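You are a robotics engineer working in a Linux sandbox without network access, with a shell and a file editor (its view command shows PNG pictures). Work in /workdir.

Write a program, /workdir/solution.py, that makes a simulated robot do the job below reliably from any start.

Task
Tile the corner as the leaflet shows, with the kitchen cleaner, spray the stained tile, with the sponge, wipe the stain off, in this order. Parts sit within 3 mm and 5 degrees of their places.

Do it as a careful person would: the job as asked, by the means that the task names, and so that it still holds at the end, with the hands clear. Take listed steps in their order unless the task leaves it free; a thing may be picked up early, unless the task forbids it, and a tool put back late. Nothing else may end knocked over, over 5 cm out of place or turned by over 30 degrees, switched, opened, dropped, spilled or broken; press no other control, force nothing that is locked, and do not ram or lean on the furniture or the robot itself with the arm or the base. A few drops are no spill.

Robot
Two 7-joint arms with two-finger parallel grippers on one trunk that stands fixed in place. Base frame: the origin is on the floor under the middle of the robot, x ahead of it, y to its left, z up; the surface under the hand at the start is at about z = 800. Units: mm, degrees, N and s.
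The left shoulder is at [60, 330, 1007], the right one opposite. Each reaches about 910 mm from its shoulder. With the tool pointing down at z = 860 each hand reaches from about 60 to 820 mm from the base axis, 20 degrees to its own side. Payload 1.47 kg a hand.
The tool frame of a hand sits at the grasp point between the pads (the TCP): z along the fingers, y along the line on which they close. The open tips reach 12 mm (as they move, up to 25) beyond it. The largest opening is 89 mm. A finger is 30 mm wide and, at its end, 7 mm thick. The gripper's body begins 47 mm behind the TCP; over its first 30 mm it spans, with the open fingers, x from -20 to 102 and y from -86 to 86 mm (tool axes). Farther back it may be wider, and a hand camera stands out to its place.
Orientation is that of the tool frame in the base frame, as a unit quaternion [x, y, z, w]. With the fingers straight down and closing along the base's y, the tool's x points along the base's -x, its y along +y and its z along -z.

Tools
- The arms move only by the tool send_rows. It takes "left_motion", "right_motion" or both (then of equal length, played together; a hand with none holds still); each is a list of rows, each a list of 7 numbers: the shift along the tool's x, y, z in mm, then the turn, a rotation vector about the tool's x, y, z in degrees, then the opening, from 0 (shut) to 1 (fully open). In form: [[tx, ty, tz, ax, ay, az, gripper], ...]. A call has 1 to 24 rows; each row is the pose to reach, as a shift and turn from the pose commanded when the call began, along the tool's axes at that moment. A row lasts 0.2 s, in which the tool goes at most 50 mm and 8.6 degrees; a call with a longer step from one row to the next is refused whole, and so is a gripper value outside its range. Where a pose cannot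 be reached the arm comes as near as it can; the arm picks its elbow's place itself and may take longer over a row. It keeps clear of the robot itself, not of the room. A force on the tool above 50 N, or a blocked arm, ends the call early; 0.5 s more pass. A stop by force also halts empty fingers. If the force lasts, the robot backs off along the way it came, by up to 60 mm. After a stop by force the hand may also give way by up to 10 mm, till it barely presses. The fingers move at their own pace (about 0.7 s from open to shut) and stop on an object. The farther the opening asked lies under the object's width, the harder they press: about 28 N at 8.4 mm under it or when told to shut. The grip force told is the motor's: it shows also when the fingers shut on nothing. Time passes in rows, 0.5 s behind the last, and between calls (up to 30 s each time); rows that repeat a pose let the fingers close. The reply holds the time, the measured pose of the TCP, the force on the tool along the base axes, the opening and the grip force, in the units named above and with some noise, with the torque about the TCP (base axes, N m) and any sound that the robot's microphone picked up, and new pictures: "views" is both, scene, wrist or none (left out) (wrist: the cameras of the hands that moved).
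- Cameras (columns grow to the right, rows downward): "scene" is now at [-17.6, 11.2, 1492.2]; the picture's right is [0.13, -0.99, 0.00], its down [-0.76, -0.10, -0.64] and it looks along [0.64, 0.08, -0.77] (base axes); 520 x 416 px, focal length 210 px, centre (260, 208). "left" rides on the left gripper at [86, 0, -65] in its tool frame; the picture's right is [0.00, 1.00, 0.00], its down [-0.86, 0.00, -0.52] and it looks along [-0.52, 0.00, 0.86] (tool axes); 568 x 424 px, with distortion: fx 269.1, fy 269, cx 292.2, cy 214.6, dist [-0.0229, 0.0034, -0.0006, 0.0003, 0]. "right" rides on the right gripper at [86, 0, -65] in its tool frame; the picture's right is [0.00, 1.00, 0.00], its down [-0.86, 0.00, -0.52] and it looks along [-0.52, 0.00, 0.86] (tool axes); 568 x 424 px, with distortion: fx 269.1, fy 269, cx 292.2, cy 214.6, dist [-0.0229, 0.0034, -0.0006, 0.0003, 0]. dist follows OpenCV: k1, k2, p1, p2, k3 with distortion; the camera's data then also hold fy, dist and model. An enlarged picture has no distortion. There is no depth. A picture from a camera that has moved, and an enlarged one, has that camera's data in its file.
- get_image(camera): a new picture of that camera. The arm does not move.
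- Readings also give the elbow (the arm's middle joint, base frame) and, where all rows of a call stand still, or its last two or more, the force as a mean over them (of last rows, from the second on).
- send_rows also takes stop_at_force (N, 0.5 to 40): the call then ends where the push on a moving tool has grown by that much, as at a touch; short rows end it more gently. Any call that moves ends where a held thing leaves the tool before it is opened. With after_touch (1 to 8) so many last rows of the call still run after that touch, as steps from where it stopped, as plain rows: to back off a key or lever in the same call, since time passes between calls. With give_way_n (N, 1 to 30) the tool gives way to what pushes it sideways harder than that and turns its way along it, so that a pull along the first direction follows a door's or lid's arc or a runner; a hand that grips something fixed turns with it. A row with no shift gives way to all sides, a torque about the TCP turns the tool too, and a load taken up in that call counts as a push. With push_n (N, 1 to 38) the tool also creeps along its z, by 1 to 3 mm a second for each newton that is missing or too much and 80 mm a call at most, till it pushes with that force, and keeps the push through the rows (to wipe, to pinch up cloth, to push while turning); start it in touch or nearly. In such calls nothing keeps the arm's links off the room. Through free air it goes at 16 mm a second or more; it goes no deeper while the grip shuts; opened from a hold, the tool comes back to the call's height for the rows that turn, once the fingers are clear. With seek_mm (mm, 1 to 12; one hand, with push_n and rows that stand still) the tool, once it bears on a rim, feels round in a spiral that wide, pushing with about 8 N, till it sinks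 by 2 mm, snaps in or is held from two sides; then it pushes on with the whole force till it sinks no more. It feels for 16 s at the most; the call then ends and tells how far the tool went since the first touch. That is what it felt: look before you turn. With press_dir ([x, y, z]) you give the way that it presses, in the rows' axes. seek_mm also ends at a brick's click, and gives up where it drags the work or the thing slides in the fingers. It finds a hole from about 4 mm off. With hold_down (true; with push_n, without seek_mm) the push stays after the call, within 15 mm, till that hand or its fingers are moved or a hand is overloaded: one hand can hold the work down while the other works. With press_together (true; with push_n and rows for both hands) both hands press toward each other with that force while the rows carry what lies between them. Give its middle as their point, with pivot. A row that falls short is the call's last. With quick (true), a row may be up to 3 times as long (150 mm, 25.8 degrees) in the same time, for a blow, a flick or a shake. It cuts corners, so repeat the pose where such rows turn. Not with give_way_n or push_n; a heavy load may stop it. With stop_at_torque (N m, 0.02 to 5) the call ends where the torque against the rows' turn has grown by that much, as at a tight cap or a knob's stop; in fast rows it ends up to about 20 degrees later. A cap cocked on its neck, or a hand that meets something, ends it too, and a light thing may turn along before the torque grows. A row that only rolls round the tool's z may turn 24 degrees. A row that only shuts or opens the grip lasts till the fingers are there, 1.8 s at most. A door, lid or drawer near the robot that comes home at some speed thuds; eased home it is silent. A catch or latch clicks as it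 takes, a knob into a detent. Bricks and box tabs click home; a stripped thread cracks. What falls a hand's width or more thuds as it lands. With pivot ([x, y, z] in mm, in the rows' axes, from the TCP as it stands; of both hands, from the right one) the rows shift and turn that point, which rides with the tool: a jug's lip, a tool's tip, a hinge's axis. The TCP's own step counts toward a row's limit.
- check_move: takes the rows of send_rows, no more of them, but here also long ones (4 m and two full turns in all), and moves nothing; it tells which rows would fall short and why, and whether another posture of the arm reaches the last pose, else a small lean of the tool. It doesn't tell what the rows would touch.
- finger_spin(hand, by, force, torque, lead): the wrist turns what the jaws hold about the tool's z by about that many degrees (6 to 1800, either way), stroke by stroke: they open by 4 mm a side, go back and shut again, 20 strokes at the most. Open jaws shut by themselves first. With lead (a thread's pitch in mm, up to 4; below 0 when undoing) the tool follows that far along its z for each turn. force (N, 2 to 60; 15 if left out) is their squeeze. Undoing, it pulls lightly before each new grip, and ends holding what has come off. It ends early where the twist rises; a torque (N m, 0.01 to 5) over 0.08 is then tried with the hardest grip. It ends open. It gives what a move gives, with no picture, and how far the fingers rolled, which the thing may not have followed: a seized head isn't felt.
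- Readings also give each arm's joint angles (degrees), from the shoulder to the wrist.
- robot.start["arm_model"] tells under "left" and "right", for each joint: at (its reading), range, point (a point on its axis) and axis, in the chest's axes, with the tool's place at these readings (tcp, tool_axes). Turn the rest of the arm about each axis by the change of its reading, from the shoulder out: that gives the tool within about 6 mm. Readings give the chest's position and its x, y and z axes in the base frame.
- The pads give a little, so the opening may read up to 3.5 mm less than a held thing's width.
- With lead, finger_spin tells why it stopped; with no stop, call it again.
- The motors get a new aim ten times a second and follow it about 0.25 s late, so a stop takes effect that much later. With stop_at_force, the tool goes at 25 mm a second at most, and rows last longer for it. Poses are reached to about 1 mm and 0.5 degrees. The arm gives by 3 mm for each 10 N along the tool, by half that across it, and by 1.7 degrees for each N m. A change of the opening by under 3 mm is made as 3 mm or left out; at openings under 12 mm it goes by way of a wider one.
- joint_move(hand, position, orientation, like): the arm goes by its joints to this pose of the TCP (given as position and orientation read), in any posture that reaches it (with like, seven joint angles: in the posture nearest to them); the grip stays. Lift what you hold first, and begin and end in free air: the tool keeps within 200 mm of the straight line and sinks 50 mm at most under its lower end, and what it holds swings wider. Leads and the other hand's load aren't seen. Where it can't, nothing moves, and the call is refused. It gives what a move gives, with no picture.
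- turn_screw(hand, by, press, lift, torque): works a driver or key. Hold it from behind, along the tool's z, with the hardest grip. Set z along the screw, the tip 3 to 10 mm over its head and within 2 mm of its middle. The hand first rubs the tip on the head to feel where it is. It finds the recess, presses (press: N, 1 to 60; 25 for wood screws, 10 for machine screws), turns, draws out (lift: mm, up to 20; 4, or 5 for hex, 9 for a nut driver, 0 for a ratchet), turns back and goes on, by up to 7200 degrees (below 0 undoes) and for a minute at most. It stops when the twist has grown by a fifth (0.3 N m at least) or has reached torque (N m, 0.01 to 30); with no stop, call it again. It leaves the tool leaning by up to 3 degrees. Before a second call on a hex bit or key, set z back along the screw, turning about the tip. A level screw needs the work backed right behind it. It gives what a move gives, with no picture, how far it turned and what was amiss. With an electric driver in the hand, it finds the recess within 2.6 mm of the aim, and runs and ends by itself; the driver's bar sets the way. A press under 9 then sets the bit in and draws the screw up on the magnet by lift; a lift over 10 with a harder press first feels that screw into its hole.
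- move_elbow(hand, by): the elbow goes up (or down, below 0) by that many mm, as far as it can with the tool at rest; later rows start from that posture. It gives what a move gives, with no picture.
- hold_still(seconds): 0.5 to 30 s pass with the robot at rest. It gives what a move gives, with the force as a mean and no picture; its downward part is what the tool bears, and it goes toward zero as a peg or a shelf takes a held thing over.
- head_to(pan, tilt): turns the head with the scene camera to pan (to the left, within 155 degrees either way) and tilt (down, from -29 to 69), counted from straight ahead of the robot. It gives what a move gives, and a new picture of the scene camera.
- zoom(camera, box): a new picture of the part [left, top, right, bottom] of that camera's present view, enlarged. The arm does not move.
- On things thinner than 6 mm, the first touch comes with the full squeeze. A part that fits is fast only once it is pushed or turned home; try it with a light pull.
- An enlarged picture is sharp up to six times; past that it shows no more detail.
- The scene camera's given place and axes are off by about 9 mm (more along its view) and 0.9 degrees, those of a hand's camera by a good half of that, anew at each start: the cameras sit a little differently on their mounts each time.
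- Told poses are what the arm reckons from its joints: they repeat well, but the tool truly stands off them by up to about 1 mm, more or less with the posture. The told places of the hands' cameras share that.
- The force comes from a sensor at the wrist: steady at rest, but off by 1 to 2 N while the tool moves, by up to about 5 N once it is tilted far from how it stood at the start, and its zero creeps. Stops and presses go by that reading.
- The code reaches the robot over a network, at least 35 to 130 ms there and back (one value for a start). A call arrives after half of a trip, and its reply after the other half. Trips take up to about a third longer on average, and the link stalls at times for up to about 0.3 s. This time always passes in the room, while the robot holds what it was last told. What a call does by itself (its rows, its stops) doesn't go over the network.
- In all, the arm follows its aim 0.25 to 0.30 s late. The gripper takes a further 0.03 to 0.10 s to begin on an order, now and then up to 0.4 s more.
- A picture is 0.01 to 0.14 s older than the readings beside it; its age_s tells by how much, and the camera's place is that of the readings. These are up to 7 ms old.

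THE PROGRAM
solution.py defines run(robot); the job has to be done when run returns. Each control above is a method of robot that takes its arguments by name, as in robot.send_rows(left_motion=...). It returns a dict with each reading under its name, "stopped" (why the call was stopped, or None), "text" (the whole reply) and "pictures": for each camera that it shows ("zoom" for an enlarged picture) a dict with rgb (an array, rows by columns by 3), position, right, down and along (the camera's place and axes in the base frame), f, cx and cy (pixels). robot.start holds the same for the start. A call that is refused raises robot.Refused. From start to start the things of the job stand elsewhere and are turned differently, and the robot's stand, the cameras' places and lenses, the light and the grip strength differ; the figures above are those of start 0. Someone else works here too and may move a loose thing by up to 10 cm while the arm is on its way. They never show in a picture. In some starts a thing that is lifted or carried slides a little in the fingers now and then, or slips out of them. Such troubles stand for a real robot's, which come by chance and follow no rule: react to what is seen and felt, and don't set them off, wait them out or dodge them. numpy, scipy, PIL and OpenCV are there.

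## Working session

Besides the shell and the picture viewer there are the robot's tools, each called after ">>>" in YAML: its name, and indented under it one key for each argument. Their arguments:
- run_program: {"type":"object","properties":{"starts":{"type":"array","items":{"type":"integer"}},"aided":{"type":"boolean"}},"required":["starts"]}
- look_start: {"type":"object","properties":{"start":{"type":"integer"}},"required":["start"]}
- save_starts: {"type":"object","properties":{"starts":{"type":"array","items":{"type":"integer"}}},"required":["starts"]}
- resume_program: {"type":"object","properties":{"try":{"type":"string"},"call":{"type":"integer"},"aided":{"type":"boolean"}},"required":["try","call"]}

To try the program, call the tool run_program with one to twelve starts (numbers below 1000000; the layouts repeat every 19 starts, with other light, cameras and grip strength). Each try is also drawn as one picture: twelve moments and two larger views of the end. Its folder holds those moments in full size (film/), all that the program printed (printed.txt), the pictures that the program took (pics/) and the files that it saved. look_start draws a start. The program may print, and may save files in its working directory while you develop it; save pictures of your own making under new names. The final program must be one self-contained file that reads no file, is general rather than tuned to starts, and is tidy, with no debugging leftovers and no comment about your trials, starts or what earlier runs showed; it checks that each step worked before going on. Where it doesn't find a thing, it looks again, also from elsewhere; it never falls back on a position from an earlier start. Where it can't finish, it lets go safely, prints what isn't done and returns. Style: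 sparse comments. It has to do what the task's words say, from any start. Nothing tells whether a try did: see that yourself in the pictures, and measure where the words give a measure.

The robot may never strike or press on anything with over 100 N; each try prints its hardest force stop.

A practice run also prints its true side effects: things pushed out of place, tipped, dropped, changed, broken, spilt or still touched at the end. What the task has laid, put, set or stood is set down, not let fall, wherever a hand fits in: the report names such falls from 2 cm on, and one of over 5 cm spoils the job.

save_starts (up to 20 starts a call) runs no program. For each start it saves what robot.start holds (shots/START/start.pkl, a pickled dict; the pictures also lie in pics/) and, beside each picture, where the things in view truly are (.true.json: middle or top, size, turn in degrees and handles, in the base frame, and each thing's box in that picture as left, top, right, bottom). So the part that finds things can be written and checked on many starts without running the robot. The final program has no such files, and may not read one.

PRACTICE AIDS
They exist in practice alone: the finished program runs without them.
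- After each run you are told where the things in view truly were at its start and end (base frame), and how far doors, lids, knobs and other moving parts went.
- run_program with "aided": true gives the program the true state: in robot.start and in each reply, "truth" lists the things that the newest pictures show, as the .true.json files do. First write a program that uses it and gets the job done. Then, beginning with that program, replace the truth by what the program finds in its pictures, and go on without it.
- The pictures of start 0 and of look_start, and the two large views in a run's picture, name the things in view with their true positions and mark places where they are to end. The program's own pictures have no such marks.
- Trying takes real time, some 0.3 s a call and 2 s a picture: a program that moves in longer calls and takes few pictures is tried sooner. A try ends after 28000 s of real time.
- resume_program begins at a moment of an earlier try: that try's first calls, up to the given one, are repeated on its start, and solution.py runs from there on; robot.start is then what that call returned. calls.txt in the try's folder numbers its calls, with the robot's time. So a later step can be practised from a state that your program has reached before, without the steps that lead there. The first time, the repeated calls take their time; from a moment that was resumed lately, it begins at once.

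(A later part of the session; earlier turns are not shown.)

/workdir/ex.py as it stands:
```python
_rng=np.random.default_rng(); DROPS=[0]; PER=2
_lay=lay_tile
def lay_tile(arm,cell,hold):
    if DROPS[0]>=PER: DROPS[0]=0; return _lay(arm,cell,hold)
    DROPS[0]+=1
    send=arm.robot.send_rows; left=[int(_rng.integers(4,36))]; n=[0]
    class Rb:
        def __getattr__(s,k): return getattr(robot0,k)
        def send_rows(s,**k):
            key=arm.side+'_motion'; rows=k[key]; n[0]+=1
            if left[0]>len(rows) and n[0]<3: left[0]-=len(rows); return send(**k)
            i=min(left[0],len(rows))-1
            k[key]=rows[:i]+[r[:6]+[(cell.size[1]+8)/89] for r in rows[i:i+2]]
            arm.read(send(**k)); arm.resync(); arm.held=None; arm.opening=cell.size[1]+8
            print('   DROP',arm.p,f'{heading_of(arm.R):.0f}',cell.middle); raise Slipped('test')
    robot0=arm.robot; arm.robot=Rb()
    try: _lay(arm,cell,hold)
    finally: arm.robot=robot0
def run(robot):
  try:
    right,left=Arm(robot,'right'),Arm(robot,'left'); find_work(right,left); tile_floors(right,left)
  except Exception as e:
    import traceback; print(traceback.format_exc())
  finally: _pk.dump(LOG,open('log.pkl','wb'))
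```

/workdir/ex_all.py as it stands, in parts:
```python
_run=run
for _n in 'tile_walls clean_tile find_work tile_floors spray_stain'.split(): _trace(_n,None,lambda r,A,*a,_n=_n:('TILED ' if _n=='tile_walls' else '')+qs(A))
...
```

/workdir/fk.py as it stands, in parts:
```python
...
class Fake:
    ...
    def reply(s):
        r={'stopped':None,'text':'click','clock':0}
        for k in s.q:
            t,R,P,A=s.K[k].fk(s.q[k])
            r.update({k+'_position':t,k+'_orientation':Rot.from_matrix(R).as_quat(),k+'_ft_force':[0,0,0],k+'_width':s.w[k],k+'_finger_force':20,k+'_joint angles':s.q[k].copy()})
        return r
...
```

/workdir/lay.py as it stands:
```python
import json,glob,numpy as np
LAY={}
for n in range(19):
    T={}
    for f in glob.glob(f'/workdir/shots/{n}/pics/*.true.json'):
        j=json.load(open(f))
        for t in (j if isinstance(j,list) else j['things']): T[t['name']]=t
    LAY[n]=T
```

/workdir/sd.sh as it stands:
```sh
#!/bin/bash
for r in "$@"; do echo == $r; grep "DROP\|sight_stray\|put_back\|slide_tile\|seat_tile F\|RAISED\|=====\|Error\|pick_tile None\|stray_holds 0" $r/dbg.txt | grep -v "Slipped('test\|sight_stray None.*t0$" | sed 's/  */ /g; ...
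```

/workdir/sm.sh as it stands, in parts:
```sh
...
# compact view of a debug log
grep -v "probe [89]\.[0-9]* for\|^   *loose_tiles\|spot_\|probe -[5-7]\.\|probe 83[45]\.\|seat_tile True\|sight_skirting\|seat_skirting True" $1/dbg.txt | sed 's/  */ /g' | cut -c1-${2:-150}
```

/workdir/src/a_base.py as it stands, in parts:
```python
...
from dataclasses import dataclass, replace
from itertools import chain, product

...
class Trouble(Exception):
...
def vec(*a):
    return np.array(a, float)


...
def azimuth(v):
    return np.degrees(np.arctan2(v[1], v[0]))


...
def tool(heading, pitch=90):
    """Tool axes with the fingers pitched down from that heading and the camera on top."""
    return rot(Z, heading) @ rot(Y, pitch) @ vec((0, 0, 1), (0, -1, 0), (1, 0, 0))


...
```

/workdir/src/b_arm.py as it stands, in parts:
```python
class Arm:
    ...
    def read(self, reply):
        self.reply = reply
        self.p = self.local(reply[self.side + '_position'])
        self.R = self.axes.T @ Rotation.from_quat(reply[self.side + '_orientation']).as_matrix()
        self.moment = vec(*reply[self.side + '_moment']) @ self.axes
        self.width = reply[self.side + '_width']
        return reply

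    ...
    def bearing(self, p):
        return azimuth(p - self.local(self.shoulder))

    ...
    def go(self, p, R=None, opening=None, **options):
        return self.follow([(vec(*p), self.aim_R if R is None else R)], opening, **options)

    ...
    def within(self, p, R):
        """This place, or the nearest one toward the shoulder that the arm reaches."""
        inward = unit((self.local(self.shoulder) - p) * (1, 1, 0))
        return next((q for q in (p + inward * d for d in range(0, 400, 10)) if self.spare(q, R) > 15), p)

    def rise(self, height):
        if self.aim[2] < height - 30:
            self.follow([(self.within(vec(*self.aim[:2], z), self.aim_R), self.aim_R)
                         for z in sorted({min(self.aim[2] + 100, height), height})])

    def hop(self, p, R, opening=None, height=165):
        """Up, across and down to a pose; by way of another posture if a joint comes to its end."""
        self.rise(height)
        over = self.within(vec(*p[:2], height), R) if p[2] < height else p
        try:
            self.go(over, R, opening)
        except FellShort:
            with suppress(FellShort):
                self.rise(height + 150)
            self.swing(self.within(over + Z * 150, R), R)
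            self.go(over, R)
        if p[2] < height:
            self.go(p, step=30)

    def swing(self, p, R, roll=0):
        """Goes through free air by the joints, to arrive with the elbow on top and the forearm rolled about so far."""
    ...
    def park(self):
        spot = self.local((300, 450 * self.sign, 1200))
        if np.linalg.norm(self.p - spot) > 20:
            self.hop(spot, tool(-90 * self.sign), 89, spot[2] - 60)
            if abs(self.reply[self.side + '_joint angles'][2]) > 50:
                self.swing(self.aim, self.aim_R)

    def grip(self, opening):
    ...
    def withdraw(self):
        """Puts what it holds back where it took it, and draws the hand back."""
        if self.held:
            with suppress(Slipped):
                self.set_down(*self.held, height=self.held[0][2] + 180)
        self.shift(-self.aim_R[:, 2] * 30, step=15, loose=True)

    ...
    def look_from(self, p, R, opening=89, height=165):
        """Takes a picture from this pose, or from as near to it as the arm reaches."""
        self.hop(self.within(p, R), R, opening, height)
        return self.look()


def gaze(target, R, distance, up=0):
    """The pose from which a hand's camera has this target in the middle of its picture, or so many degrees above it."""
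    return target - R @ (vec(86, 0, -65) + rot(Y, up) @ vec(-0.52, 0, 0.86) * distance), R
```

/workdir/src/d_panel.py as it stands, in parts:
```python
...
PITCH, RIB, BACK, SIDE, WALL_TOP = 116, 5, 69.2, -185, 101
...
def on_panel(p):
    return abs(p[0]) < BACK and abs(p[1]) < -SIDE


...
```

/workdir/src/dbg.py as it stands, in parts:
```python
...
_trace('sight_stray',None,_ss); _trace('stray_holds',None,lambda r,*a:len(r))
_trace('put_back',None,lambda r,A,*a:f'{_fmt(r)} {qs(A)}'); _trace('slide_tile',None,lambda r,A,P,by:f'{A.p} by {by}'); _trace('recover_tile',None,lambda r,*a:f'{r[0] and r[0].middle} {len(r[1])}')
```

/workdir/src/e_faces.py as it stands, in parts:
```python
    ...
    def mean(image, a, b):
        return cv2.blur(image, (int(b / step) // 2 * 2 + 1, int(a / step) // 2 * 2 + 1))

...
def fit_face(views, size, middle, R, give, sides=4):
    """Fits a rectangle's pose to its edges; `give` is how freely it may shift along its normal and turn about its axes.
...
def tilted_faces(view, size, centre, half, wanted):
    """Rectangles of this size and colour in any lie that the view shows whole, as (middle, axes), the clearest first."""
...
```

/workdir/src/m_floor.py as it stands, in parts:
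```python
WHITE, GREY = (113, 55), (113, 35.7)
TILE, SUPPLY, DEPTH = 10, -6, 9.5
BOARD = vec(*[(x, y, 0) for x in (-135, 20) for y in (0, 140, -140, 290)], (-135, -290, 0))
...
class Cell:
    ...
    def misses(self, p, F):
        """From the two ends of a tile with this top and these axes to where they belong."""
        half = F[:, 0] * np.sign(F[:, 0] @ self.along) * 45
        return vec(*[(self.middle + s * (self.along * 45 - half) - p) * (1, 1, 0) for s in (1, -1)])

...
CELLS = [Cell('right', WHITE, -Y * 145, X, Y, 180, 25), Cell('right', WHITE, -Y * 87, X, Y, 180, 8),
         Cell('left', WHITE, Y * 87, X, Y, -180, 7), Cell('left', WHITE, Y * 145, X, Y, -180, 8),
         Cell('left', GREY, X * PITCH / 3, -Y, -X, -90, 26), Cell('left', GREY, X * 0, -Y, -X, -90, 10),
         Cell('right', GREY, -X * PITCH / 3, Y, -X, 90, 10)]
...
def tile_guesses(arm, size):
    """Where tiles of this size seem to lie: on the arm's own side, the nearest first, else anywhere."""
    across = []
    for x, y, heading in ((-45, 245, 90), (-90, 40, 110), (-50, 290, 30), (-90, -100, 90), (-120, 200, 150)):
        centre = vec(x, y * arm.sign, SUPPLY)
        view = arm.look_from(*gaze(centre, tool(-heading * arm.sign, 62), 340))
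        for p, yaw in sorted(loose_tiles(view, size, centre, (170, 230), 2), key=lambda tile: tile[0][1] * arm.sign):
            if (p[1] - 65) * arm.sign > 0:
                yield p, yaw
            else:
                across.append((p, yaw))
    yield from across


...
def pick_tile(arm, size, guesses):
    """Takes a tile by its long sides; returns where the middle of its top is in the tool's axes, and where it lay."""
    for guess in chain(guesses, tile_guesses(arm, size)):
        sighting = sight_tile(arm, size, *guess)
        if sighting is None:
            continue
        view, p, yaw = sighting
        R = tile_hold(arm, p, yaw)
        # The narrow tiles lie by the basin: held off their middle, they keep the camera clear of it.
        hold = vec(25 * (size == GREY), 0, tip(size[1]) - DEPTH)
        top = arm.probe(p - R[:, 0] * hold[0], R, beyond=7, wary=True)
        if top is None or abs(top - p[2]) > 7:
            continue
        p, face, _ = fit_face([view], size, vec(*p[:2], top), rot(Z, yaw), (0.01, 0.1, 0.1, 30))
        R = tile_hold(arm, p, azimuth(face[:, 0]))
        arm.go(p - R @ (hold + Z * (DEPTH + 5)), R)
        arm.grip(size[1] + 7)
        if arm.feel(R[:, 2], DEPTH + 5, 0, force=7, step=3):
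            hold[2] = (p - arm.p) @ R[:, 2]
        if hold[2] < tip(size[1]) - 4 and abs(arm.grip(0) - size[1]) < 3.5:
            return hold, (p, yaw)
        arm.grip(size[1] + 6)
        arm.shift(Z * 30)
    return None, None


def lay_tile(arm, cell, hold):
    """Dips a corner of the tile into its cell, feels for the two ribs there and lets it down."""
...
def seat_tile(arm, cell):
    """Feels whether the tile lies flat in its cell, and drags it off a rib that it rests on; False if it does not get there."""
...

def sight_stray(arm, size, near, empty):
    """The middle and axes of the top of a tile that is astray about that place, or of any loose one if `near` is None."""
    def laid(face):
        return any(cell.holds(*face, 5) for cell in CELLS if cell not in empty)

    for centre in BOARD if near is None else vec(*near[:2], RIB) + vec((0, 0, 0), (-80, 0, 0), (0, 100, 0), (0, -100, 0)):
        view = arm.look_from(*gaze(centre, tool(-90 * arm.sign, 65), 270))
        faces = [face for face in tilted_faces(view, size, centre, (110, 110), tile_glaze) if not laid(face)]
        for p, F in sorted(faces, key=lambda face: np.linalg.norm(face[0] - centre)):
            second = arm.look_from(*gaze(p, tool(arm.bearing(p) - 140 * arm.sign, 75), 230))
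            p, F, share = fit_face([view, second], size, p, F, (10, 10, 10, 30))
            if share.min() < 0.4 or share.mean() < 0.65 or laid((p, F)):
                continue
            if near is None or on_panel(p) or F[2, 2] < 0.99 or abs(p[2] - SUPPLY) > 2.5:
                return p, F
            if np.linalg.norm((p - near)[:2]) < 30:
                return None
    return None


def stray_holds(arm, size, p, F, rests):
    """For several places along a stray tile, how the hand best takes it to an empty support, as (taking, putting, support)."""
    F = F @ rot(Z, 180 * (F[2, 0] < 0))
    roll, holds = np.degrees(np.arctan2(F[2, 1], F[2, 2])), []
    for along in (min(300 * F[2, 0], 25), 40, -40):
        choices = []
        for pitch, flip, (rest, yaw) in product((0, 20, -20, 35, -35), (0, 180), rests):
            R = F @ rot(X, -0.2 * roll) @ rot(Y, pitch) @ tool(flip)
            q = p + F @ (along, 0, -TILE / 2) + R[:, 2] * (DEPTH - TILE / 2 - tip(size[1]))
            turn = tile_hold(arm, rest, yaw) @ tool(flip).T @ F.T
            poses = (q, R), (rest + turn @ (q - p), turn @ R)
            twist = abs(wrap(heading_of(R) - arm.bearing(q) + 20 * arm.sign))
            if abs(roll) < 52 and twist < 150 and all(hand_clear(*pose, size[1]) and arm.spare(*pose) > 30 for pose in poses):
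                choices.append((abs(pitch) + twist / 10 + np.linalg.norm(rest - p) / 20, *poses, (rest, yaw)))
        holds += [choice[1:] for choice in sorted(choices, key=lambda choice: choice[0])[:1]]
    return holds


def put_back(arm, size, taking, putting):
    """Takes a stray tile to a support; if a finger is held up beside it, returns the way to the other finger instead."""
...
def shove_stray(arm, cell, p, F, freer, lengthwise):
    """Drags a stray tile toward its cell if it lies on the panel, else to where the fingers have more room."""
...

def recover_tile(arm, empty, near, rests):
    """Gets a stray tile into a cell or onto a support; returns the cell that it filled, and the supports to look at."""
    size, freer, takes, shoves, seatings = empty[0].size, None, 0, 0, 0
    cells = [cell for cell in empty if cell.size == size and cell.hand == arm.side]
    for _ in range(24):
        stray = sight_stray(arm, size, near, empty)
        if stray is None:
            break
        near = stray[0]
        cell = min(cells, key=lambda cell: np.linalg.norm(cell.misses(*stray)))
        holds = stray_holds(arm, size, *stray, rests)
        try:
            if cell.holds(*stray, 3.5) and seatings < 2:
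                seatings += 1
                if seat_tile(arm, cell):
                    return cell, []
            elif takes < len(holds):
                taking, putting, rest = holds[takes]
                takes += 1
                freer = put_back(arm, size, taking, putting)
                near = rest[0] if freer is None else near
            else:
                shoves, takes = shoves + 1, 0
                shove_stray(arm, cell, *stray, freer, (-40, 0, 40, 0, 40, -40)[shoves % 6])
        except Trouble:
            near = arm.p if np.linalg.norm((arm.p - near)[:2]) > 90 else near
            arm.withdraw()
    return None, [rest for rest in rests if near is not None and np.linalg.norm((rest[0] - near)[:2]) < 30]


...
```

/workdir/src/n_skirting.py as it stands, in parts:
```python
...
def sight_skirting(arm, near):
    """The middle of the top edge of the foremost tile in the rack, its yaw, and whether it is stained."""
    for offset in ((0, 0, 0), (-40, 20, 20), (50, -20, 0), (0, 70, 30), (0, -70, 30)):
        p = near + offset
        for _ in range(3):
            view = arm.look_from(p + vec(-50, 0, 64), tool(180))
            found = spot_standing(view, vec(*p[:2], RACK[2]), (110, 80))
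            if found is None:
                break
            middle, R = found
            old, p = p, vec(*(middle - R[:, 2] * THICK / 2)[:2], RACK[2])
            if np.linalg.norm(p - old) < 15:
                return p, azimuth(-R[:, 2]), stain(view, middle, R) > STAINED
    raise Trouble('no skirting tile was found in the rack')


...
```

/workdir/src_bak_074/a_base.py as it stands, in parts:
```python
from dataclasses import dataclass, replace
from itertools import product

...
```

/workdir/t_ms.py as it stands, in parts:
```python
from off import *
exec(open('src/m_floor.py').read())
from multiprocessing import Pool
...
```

```bash
cd /workdir; W=330 ./sd.sh runs/077_start{2,4,16,13}; for s in 2 4 16 13; do echo; grep -v "^ *File\|^ *[~^]*$" runs/077_start$s/dbg.txt | tail -9 | cut -c1-170 | sed 's/  */ /g'; done
```

```text
== runs/077_start2
 DROP [-143 -154 52] 90 [-0 -145 -0]
DROP [1 -118 65] 185 [-0 -145 -0]; S [-1 -112 10] y4 r0 p0  y4 t0 #20; stray_holds 0; slide [2 31 -0]; S [-1 -105 5] y179 r7 p-1  y-1 t8 #22; f0 PB None ; seat_tile RAISED FellShort('the right arm could not reach its goal') [-6 -99 96] ; S RAISED FellShort('the right arm could not reach its goal') [-5 -100 104] ; recover_tile RA

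== runs/077_start4
 DROP [-143 -155 70] 90 [-0 -145 -0]
DROP [-145 -128 69] 121 [-0 -145 -0]; slide [0 10 0];  [-0 -145 -0]=
DROP [-99 -86 70] 180 [-0 -87 -0]; S [-148 -86 -9] y0 r21 p0  y0 t22 #26; f-7 PB [-0 1 0] ; S [-148 -86 -8] y-180 r-20 p0  y0 t22 #28; f0 PB None 
DROP [-0 -85 42] 181 [-0 -87 -0]; S [-0 -86 4] y0 r1 p1  y-180 t0 #34;  [-0 -87 -0]=;

== runs/077_start16
 DROP [-142 -153 69] 90 [-0 -145 -0]
DROP [-72 -77 69] 180 [-0 -145 -0]; S [-140 -86 -9] y0 r19 p-0  y0 t21 #20; f-6 PB [-0 1 0] ; S [-140 -86 -10] y0 r19 p0  y0 t21 #22; f0 PB None ;  [-0 -145 -0]=
DROP [-149 -157 70] 150 [-0 -87 -0]
DROP [0 -86 42] 181 [-0 -87 -0]; S [-0 -86 5] y-0 r-0 p0  y0 t0 #32;  [-0 -87 -0]=;  [0 87 0]=
DROP [-115 150 69] 188 [0 145 0]; S [-115 162 -3] y23 r-3 p11  y-157 t12 #38; f0 PB RAISED Slipped('the left hand lost what it held') [-105 170 87] ; S [-103 183 -2] y34 r-30 p-5  y-146 t31 #40; f-0 PB None 
DROP [-0 145 42] 181 [0 145 0]; S [-4 144 7] y1 r0 p-3  y1 t3 #45; f-6 PB [-0 1 0] ; S [-3 144 7] y1 r-1 p-3  y1 t3 #47; slide [10 1 0];  [0 145 0]=;  [38 0 0]=
DROP [5 319 61] 0 [0 0 0]; S [31 320 -14] y0 r-2 p2  y1 t0 #53; f-18 PB [-0 1 -0] ; S [31 320 -14] y1 r-2 p1  y1 t0 #55; PB RAISED FellShort('the left arm could not reach its goal') [76 324 41] ; S RAISED FellShort('the left arm could not reach its goal') [77 324 151] ; recover_tile RAISED FellShort('the left arm could not reach

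== runs/077_start13
 DROP [-143 -135 70] 113 [-0 -145 -0]
DROP [-126 -77 69] 180 [-0 -145 -0]; S [-149 -86 -10] y-2 r21 p1  y-2 t22 #26; f-9 PB [0 1 0] ; S [-149 -85 -8] y-2 r20 p-0  y-2 t22 #29; f0 PB None ;  [-0 -145 -0]=
DROP [-0 -86 47] 181 [-0 -87 -0]; S [-0 -87 4] y0 r0 p1  y0 t0 #36;  [-0 -87 -0]=
DROP [-142 139 51] 270 [0 87 0];  [0 87 0]=
DROP [-114 188 69] 242 [0 145 0]
DROP [1 146 64] 180 [0 145 0]; S [-15 150 9] y0 r0 p0  y-180 t0 #49; f-2 PB None ;  [0 145 0]=
DROP [-9 21 68] 269 [38 0 0]; S [-26 -0 8] y89 r-17 p0  y-91 t13 #56; f-1 PB None 
DROP [30 23 52] 266 [38 0 0]; S [38 2 7] y91 r1 p2  y-89 t3 #61; stray_holds 0; slide [-0 -10 0];  [38 0 0]=;  [0 0 0]=
DROP [-40 -24 65] 90 [-38 -0 -0]; S [-84 -1 -11] y90 r-44 p-0  y-90 t44 #68; f-7 PB [0 -0 0] ; S [-86 1 -13] y90 r-32 p1  y-90 t30 #71; f-7 PB [-0 0 -0] ; S [-86 1 -14] y90 r-28 p-0  y-90 t27 #73; f-10 PB [-0 -0 -0] ; S [-86 1 -13] y90 r-29 p-0  y-90 t27 #75; slide [-14 -0 -0]; S [-86 2 -13] y90 r-29 p-0  y-90 t26 #77; f-9 PB [-


 try: r=f(*a,**k)
 view = arm.look_from(*gaze(centre, tool(-90 * arm.sign, 65), 270))
 self.hop(self.within(p, R), R, opening, height)
 self.rise(height)
 self.follow([(self.within(vec(*self.aim[:2], z), self.aim_R), self.aim_R)
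 for z in sorted({min(self.aim[2] + 100, height), height})])
 r=_follow(self,way,*a,**k)
 raise FellShort(f'the {self.side} arm could not reach its goal')
<run_path>.FellShort: the right arm could not reach its goal

 right,left=Arm(robot,'right'),Arm(robot,'left'); find_work(right,left); tile_floors(right,left)
 other.park()
 self.hop(spot, tool(-90 * self.sign), 89, spot[2] - 60)
 self.rise(height)
 self.follow([(self.within(vec(*self.aim[:2], z), self.aim_R), self.aim_R)
 for z in sorted({min(self.aim[2] + 100, height), height})])
 r=_follow(self,way,*a,**k)
 raise FellShort(f'the {self.side} arm could not reach its goal')
<run_path>.FellShort: the right arm could not reach its goal

 try: r=f(*a,**k)
 view = arm.look_from(*gaze(centre, tool(-90 * arm.sign, 65), 270))
 self.hop(self.within(p, R), R, opening, height)
 self.rise(height)
 self.follow([(self.within(vec(*self.aim[:2], z), self.aim_R), self.aim_R)
 for z in sorted({min(self.aim[2] + 100, height), height})])
 r=_follow(self,way,*a,**k)
 raise FellShort(f'the {self.side} arm could not reach its goal')
<run_path>.FellShort: the left arm could not reach its goal

 stray = sight_stray(arm, size, near, empty)
 try: r=f(*a,**k)
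 second = arm.look_from(*gaze(p, tool(arm.bearing(p) - 140 * arm.sign, 75), 230))
 self.hop(self.within(p, R), R, opening, height)
 self.go(p, step=30)
 return self.follow([(vec(*p), self.aim_R if R is None else R)], opening, **options)
 r=_follow(self,way,*a,**k)
 raise Trouble(f'the {self.side} arm was {stopped}')
<run_path>.Trouble: the right arm was stopped in row 2 (right hand): the arm was blocked (forearm on something outside); the commanded pose is now the measured one
```

```bash
cd /workdir; for s in 2 4 16 13; do echo == $s; grep -n "q \?\[" runs/077_start$s/dbg.txt | sed 's/feel [A-Za-z]* *[-0-9.]*//g;s/  */ /g;s/FellShort(.*goal.)/FS/;s/Slipped(.test.)//;s/, /,/g' | tail -$([ $s = 13 ] && echo 4 || echo 9) | cut -c1-130; done; cat fk.py | head -30
```

```text
== 2
20: pick_tile [-143.8 -153.7 5.2] w 54.7 q[82,-6,-43,145,-7,40,-47] t121.8
22: lay_tile RAISED  [ 1.9 -118.8 65.2] q [72,41,-47,84,10,87,-157] 129.1
28: put_back None q[93,-20,-53,143,-22,51,-35] t187.8
33: pick_tile [-142.9 -154.4 5.5] w 54.7 q[110,-14,-72,144,-20,42,-37] t218.8
34: lay_tile q[174,-54,-109,81,-54,106,-117] t241.3
38: seat_tile RAISED FS [ -6.9 -99.7 96. ] q [175,-63,-93,78,-66,118,-109] 267.0
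39: sight_stray RAISED FS [ -5.8 -100.9 104.3] q [175,-63,-93,77,-66,119,-109] 270.2
40: recover_tile RAISED FS [ -5.8 -100.9 104.3] q [175,-63,-93,77,-66,119,-109] 270.2
41: tile_floor RAISED FS [ -5.8 -100.9 104.3] q [175,-63,-93,77,-66,119,-109] 270.2
== 4
22: lay_tile RAISED  [-145.3 -128.5 69.6] q [100,-18,-40,142,-14,53,-51] 128.6
28: pick_tile [-147.2 -139. 5.9] w 55.2 q[103,-12,-46,149,-13,40,-42] t164.6
29: lay_tile q[91,36,-56,95,14,86,-150] t183.4
42: pick_tile [-144.7 -301.7 5.2] w 55.2 q[53,-41,-20,173,-22,45,-36] t273.0
44: lay_tile RAISED  [-99.2 -86.3 70.4] q [89,-3,-33,131,-3,52,-122] 279.2
47: put_back [-0. 1. 0.3] q[64,-27,-9,150,8,42,50] t314.9
50: put_back None q[93,-29,-38,152,-26,51,-35] t356.0
56: pick_tile [-148.4 -139.4 6. ] w 55.2 q[110,-14,-53,149,-17,41,-39] t390.6
58: lay_tile RAISED  [ -0.5 -85.3 42.3] q [171,-37,-113,106,-34,74,-110] 398.4
== 16
109: pick_tile [ 6. 248. 7.5] w 35.6 q[34,8,-38,131,8,42,-10] t743.2
110: lay_tile q[48,1,-20,134,-39,31,-32] t764.6
119: pick_tile [ 5.7 319.2 8.2] w 35.6 q[31,12,-45,129,12,44,-22] t814.0
121: lay_tile RAISED  [ 5.3 319.7 61.2] q [32,4,-46,126,4,52,-16] 815.8
124: put_back [-0. 1. -0.] q[67,32,-93,116,39,67,-41] t841.3
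127: put_back RAISED FS [ 76.4 324.2 41.9] q [51,41,-75,112,50,62,-45] 860.9
128: sight_stray RAISED FS [ 77. 324.3 151.4] q [51,36,-82,98,38,80,-38] 864.6
129: recover_tile RAISED FS [ 77. 324.3 151.4] q [51,36,-82,98,38,80,-38] 864.6
130: tile_floor RAISED FS [ 77. 324.3 151.4] q [51,36,-82,98,38,80,-38] 864.6
== 13
232: put_back [-1. 0. -0.3] q[151,-60,-65,135,-68,91,22] t1764.1
233: sight_stray RAISED Trouble('the right arm was stopped in row 2 (right hand): the arm was blocked (forearm on something outsid
234: recover_tile RAISED Trouble('the right arm was stopped in row 2 (right hand): the arm was blocked (forearm on something outsi
235: tile_floor RAISED Trouble('the right arm was stopped in row 2 (right hand): the arm was blocked (forearm on something outside
"""Kinematic stand-in for the robot: joint tracks of the cleaner steps."""
import pickle,sys,os
from kin import Kin,Rot
from lay import LAY
exec(''.join(open('src/'+f).read() for f in sorted(os.listdir('src')) if f[1]=='_'))
np.set_printoptions(precision=0,suppress=True,linewidth=190)
S=pickle.load(open('shots/10/start.pkl','rb'))
class Fake:
    class Refused(Exception): pass
    def __init__(s,q):
        s.K={k:Kin(S,k) for k in ('left','right')}; s.q={k:np.array(v,float) for k,v in q.items()}; s.w={'left':89,'right':89}; s.tag=''; s.rec=[]; s.cmd={}
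        s.start={**S,**s.reply()}
        for k in s.q: s.cmd[k]=s.K[k].fk(s.q[k])[:2]
    def reply(s):
        r={'stopped':None,'text':'click','clock':0}
        for k in s.q:
            t,R,P,A=s.K[k].fk(s.q[k])
            r.update({k+'_position':t,k+'_orientation':Rot.from_matrix(R).as_quat(),k+'_ft_force':[0,0,0],k+'_width':s.w[k],k+'_finger_force':20,k+'_joint angles':s.q[k].copy()})
        return r
    def jac(s,k,q):
        t,Q,P,A=s.K[k].fk(q); return t,Q,np.hstack([np.cross(A,t-P),200*A]).T,P
    def solve(s,k,q,p,R,n=4,like=None):
        lim=s.K[k].lim
        for it in range(n):
            a,Q,J,P=s.jac(k,q); e=np.r_[p-a,200*Rot.from_matrix(R@Q.T).as_rotvec()]
            Jp=J.T@np.linalg.inv(J@J.T+4*np.eye(6)); d=np.degrees(Jp@e)
            if like is not None: d+=(np.eye(7)-np.linalg.pinv(J)@J)@(like-q)*.3
            q=np.clip(q+d*min(1,15/max(abs(d).max(),1e-9)),lim[:,0],lim[:,1])
        return q,np.linalg.norm(e)
    def note(s,k,kind='r'):
```

```bash
cd /workdir; cat > ed.py <<'E'
def edit(f,*pairs):
    s=open('/workdir/src/'+f).read()
    for a,b in pairs:
        assert s.count(a)==1,a
        s=s.replace(a,b)
    open('/workdir/src/'+f,'w').write(s)
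def between(f,a,b,new):
    s=open('/workdir/src/'+f).read(); i=s.index(a); j=s.index(b,i) if b else len(s)
    open('/workdir/src/'+f,'w').write(s[:i]+new+s[j:])
E
python3 - <<'E'
from ed import *
between('b_arm.py','    def hop(','        if p[2] < height:\n            self.go(p, step=30)','''    def unwind(self, height=300, slack=35):
        """Brings the elbow back on top, with the hand high up, if it has wandered."""
        if abs(self.reply[self.side + '_joint angles'][2]) >= slack:
            with suppress(FellShort):
                self.rise(height)
            self.swing(self.within(vec(*self.aim[:2], max(self.aim[2], height)), self.aim_R), self.aim_R)

    def hop(self, p, R, opening=None, height=165):
        """Up, across and down to a pose; by way of another posture if a joint comes to its end."""
        over = self.within(vec(*p[:2], height), R) if p[2] < height else p
        try:
            self.rise(height)
            self.go(over, R, opening)
        except FellShort:
            self.unwind(height + 130, 0)
            self.swing(self.within(vec(*over[:2], height + 130), R), R)
            self.go(over, R, opening)
''')
edit('b_arm.py',('''            if abs(self.reply[self.side + '_joint angles'][2]) > 50:
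                self.swing(self.aim, self.aim_R)
''','''            self.unwind(spot[2], 50)
'''))
edit('m_floor.py',
("    across = []\n    for x, y, heading in","    across = []\n    for x, y, heading in"),
("    for guess in chain(guesses, tile_guesses(arm, size)):\n","    arm.unwind()\n    for guess in guesses:\n"))
edit('a_base.py',("from itertools import chain, product","from itertools import product"))
between('m_floor.py','def sight_stray','def stray_holds','''def lies_well(p, F):
    return not on_panel(p) and F[2, 2] > 0.99


def sight_stray(arm, size, near, empty):
    """The middle and axes of the top of a tile that is astray about that place, or of any loose one if `near` is None."""
    def laid(face):
        return any(cell.holds(*face, 5) for cell in CELLS if cell not in empty)

    for centre in BOARD if near is None else vec(*near[:2], RIB) + vec((0, 0, 0), (-80, 0, 0), (0, 100, 0), (0, -100, 0)):
        arm.unwind()
        view = arm.look_from(*gaze(centre, tool(-90 * arm.sign, 65), 270))
        faces = [face for face in tilted_faces(view, size, centre, (110, 110), tile_glaze) if not laid(face)]
        for p, F in sorted(faces, key=lambda face: np.linalg.norm(face[0] - centre)):
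            second = arm.look_from(*gaze(p, tool(arm.bearing(p) - 140 * arm.sign, 75), 230))
            p, F, share = fit_face([view, second], size, p, F, (10, 10, 10, 30))
            astray = near is None or not lies_well(p, F) or p[2] < SUPPLY - 5 or np.linalg.norm((p - near)[:2]) < 50
            if astray and share.min() > 0.4 and share.mean() > 0.65 and not laid((p, F)):
                return p, F
    return None


''')
between('m_floor.py','def recover_tile',None,'''def recover_tile(arm, empty, near, rests, awkward):
    """Gets a stray tile into a cell, or to where it can be picked up; returns that cell, or else that place."""
    size, freer, takes, shoves, seatings = empty[0].size, None, 0, 0, 0
    cells = [cell for cell in empty if cell.size == size and cell.hand == arm.side]
    for _ in range(24):
        stray = sight_stray(arm, size, near, empty)
        if stray is None:
            break
        near, F = stray
        if lies_well(near, F) and not awkward:
            return None, (near, azimuth(F[:, 0]))
        cell = min(cells, key=lambda cell: np.linalg.norm(cell.misses(near, F)))
        holds = stray_holds(arm, size, near, F, rests)
        try:
            arm.unwind()
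            if cell.holds(near, F, 3.5) and seatings < 2:
                seatings += 1
                if seat_tile(arm, cell):
                    return cell, None
            elif takes < len(holds):
                taking, putting, rest = holds[takes]
                takes += 1
                freer = put_back(arm, size, taking, putting)
                if freer is None:
                    return None, rest
            else:
                shoves, takes = shoves + 1, 0
                shove_stray(arm, cell, near, F, freer, (-40, 0, 40, 0, 40, -40)[shoves % 6])
        except Trouble:
            near = arm.p if np.linalg.norm((arm.p - near)[:2]) > 90 else near
            arm.withdraw()
    return None, None


def tile_floor(arm, empty, rests):
    """Lays a tile that is meant for the first empty cell; returns the cell in which it ends."""
    cell, guess = empty[0], None
    for _ in range(10):
        hold, near = None, guess and guess[0]
        try:
            hold, home = pick_tile(arm, cell.size, [guess] if guess else tile_guesses(arm, cell.size))
            if hold is not None:
                if cell.size == WHITE and abs(home[0][2] - SUPPLY) < 2:
                    rests.append(home)
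                lay_tile(arm, cell, hold)
                if seat_tile(arm, cell):
                    return cell
                near = cell.middle
        except Trouble:
            near = arm.p
            arm.withdraw()
        filled, guess = recover_tile(arm, empty, near, rests, awkward=hold is None)
        if filled:
            return filled
    raise Trouble('a floor cell could not be filled')


''')
edit('n_skirting.py',('''    for offset in ((0, 0, 0), (-40, 20, 20)''','''    arm.unwind()
    for offset in ((0, 0, 0), (-40, 20, 20)'''))
edit('dbg.py',("f'{r[0] and r[0].middle} {len(r[1])}'","f'{r[0] and r[0].middle} {r[1] is not None}'"))
E
sed -i 's/_run=run/_run=run/' ex_all.py; cp ex_all.py ex.py; ./mk.sh
```

```text
1602 solution.py
```

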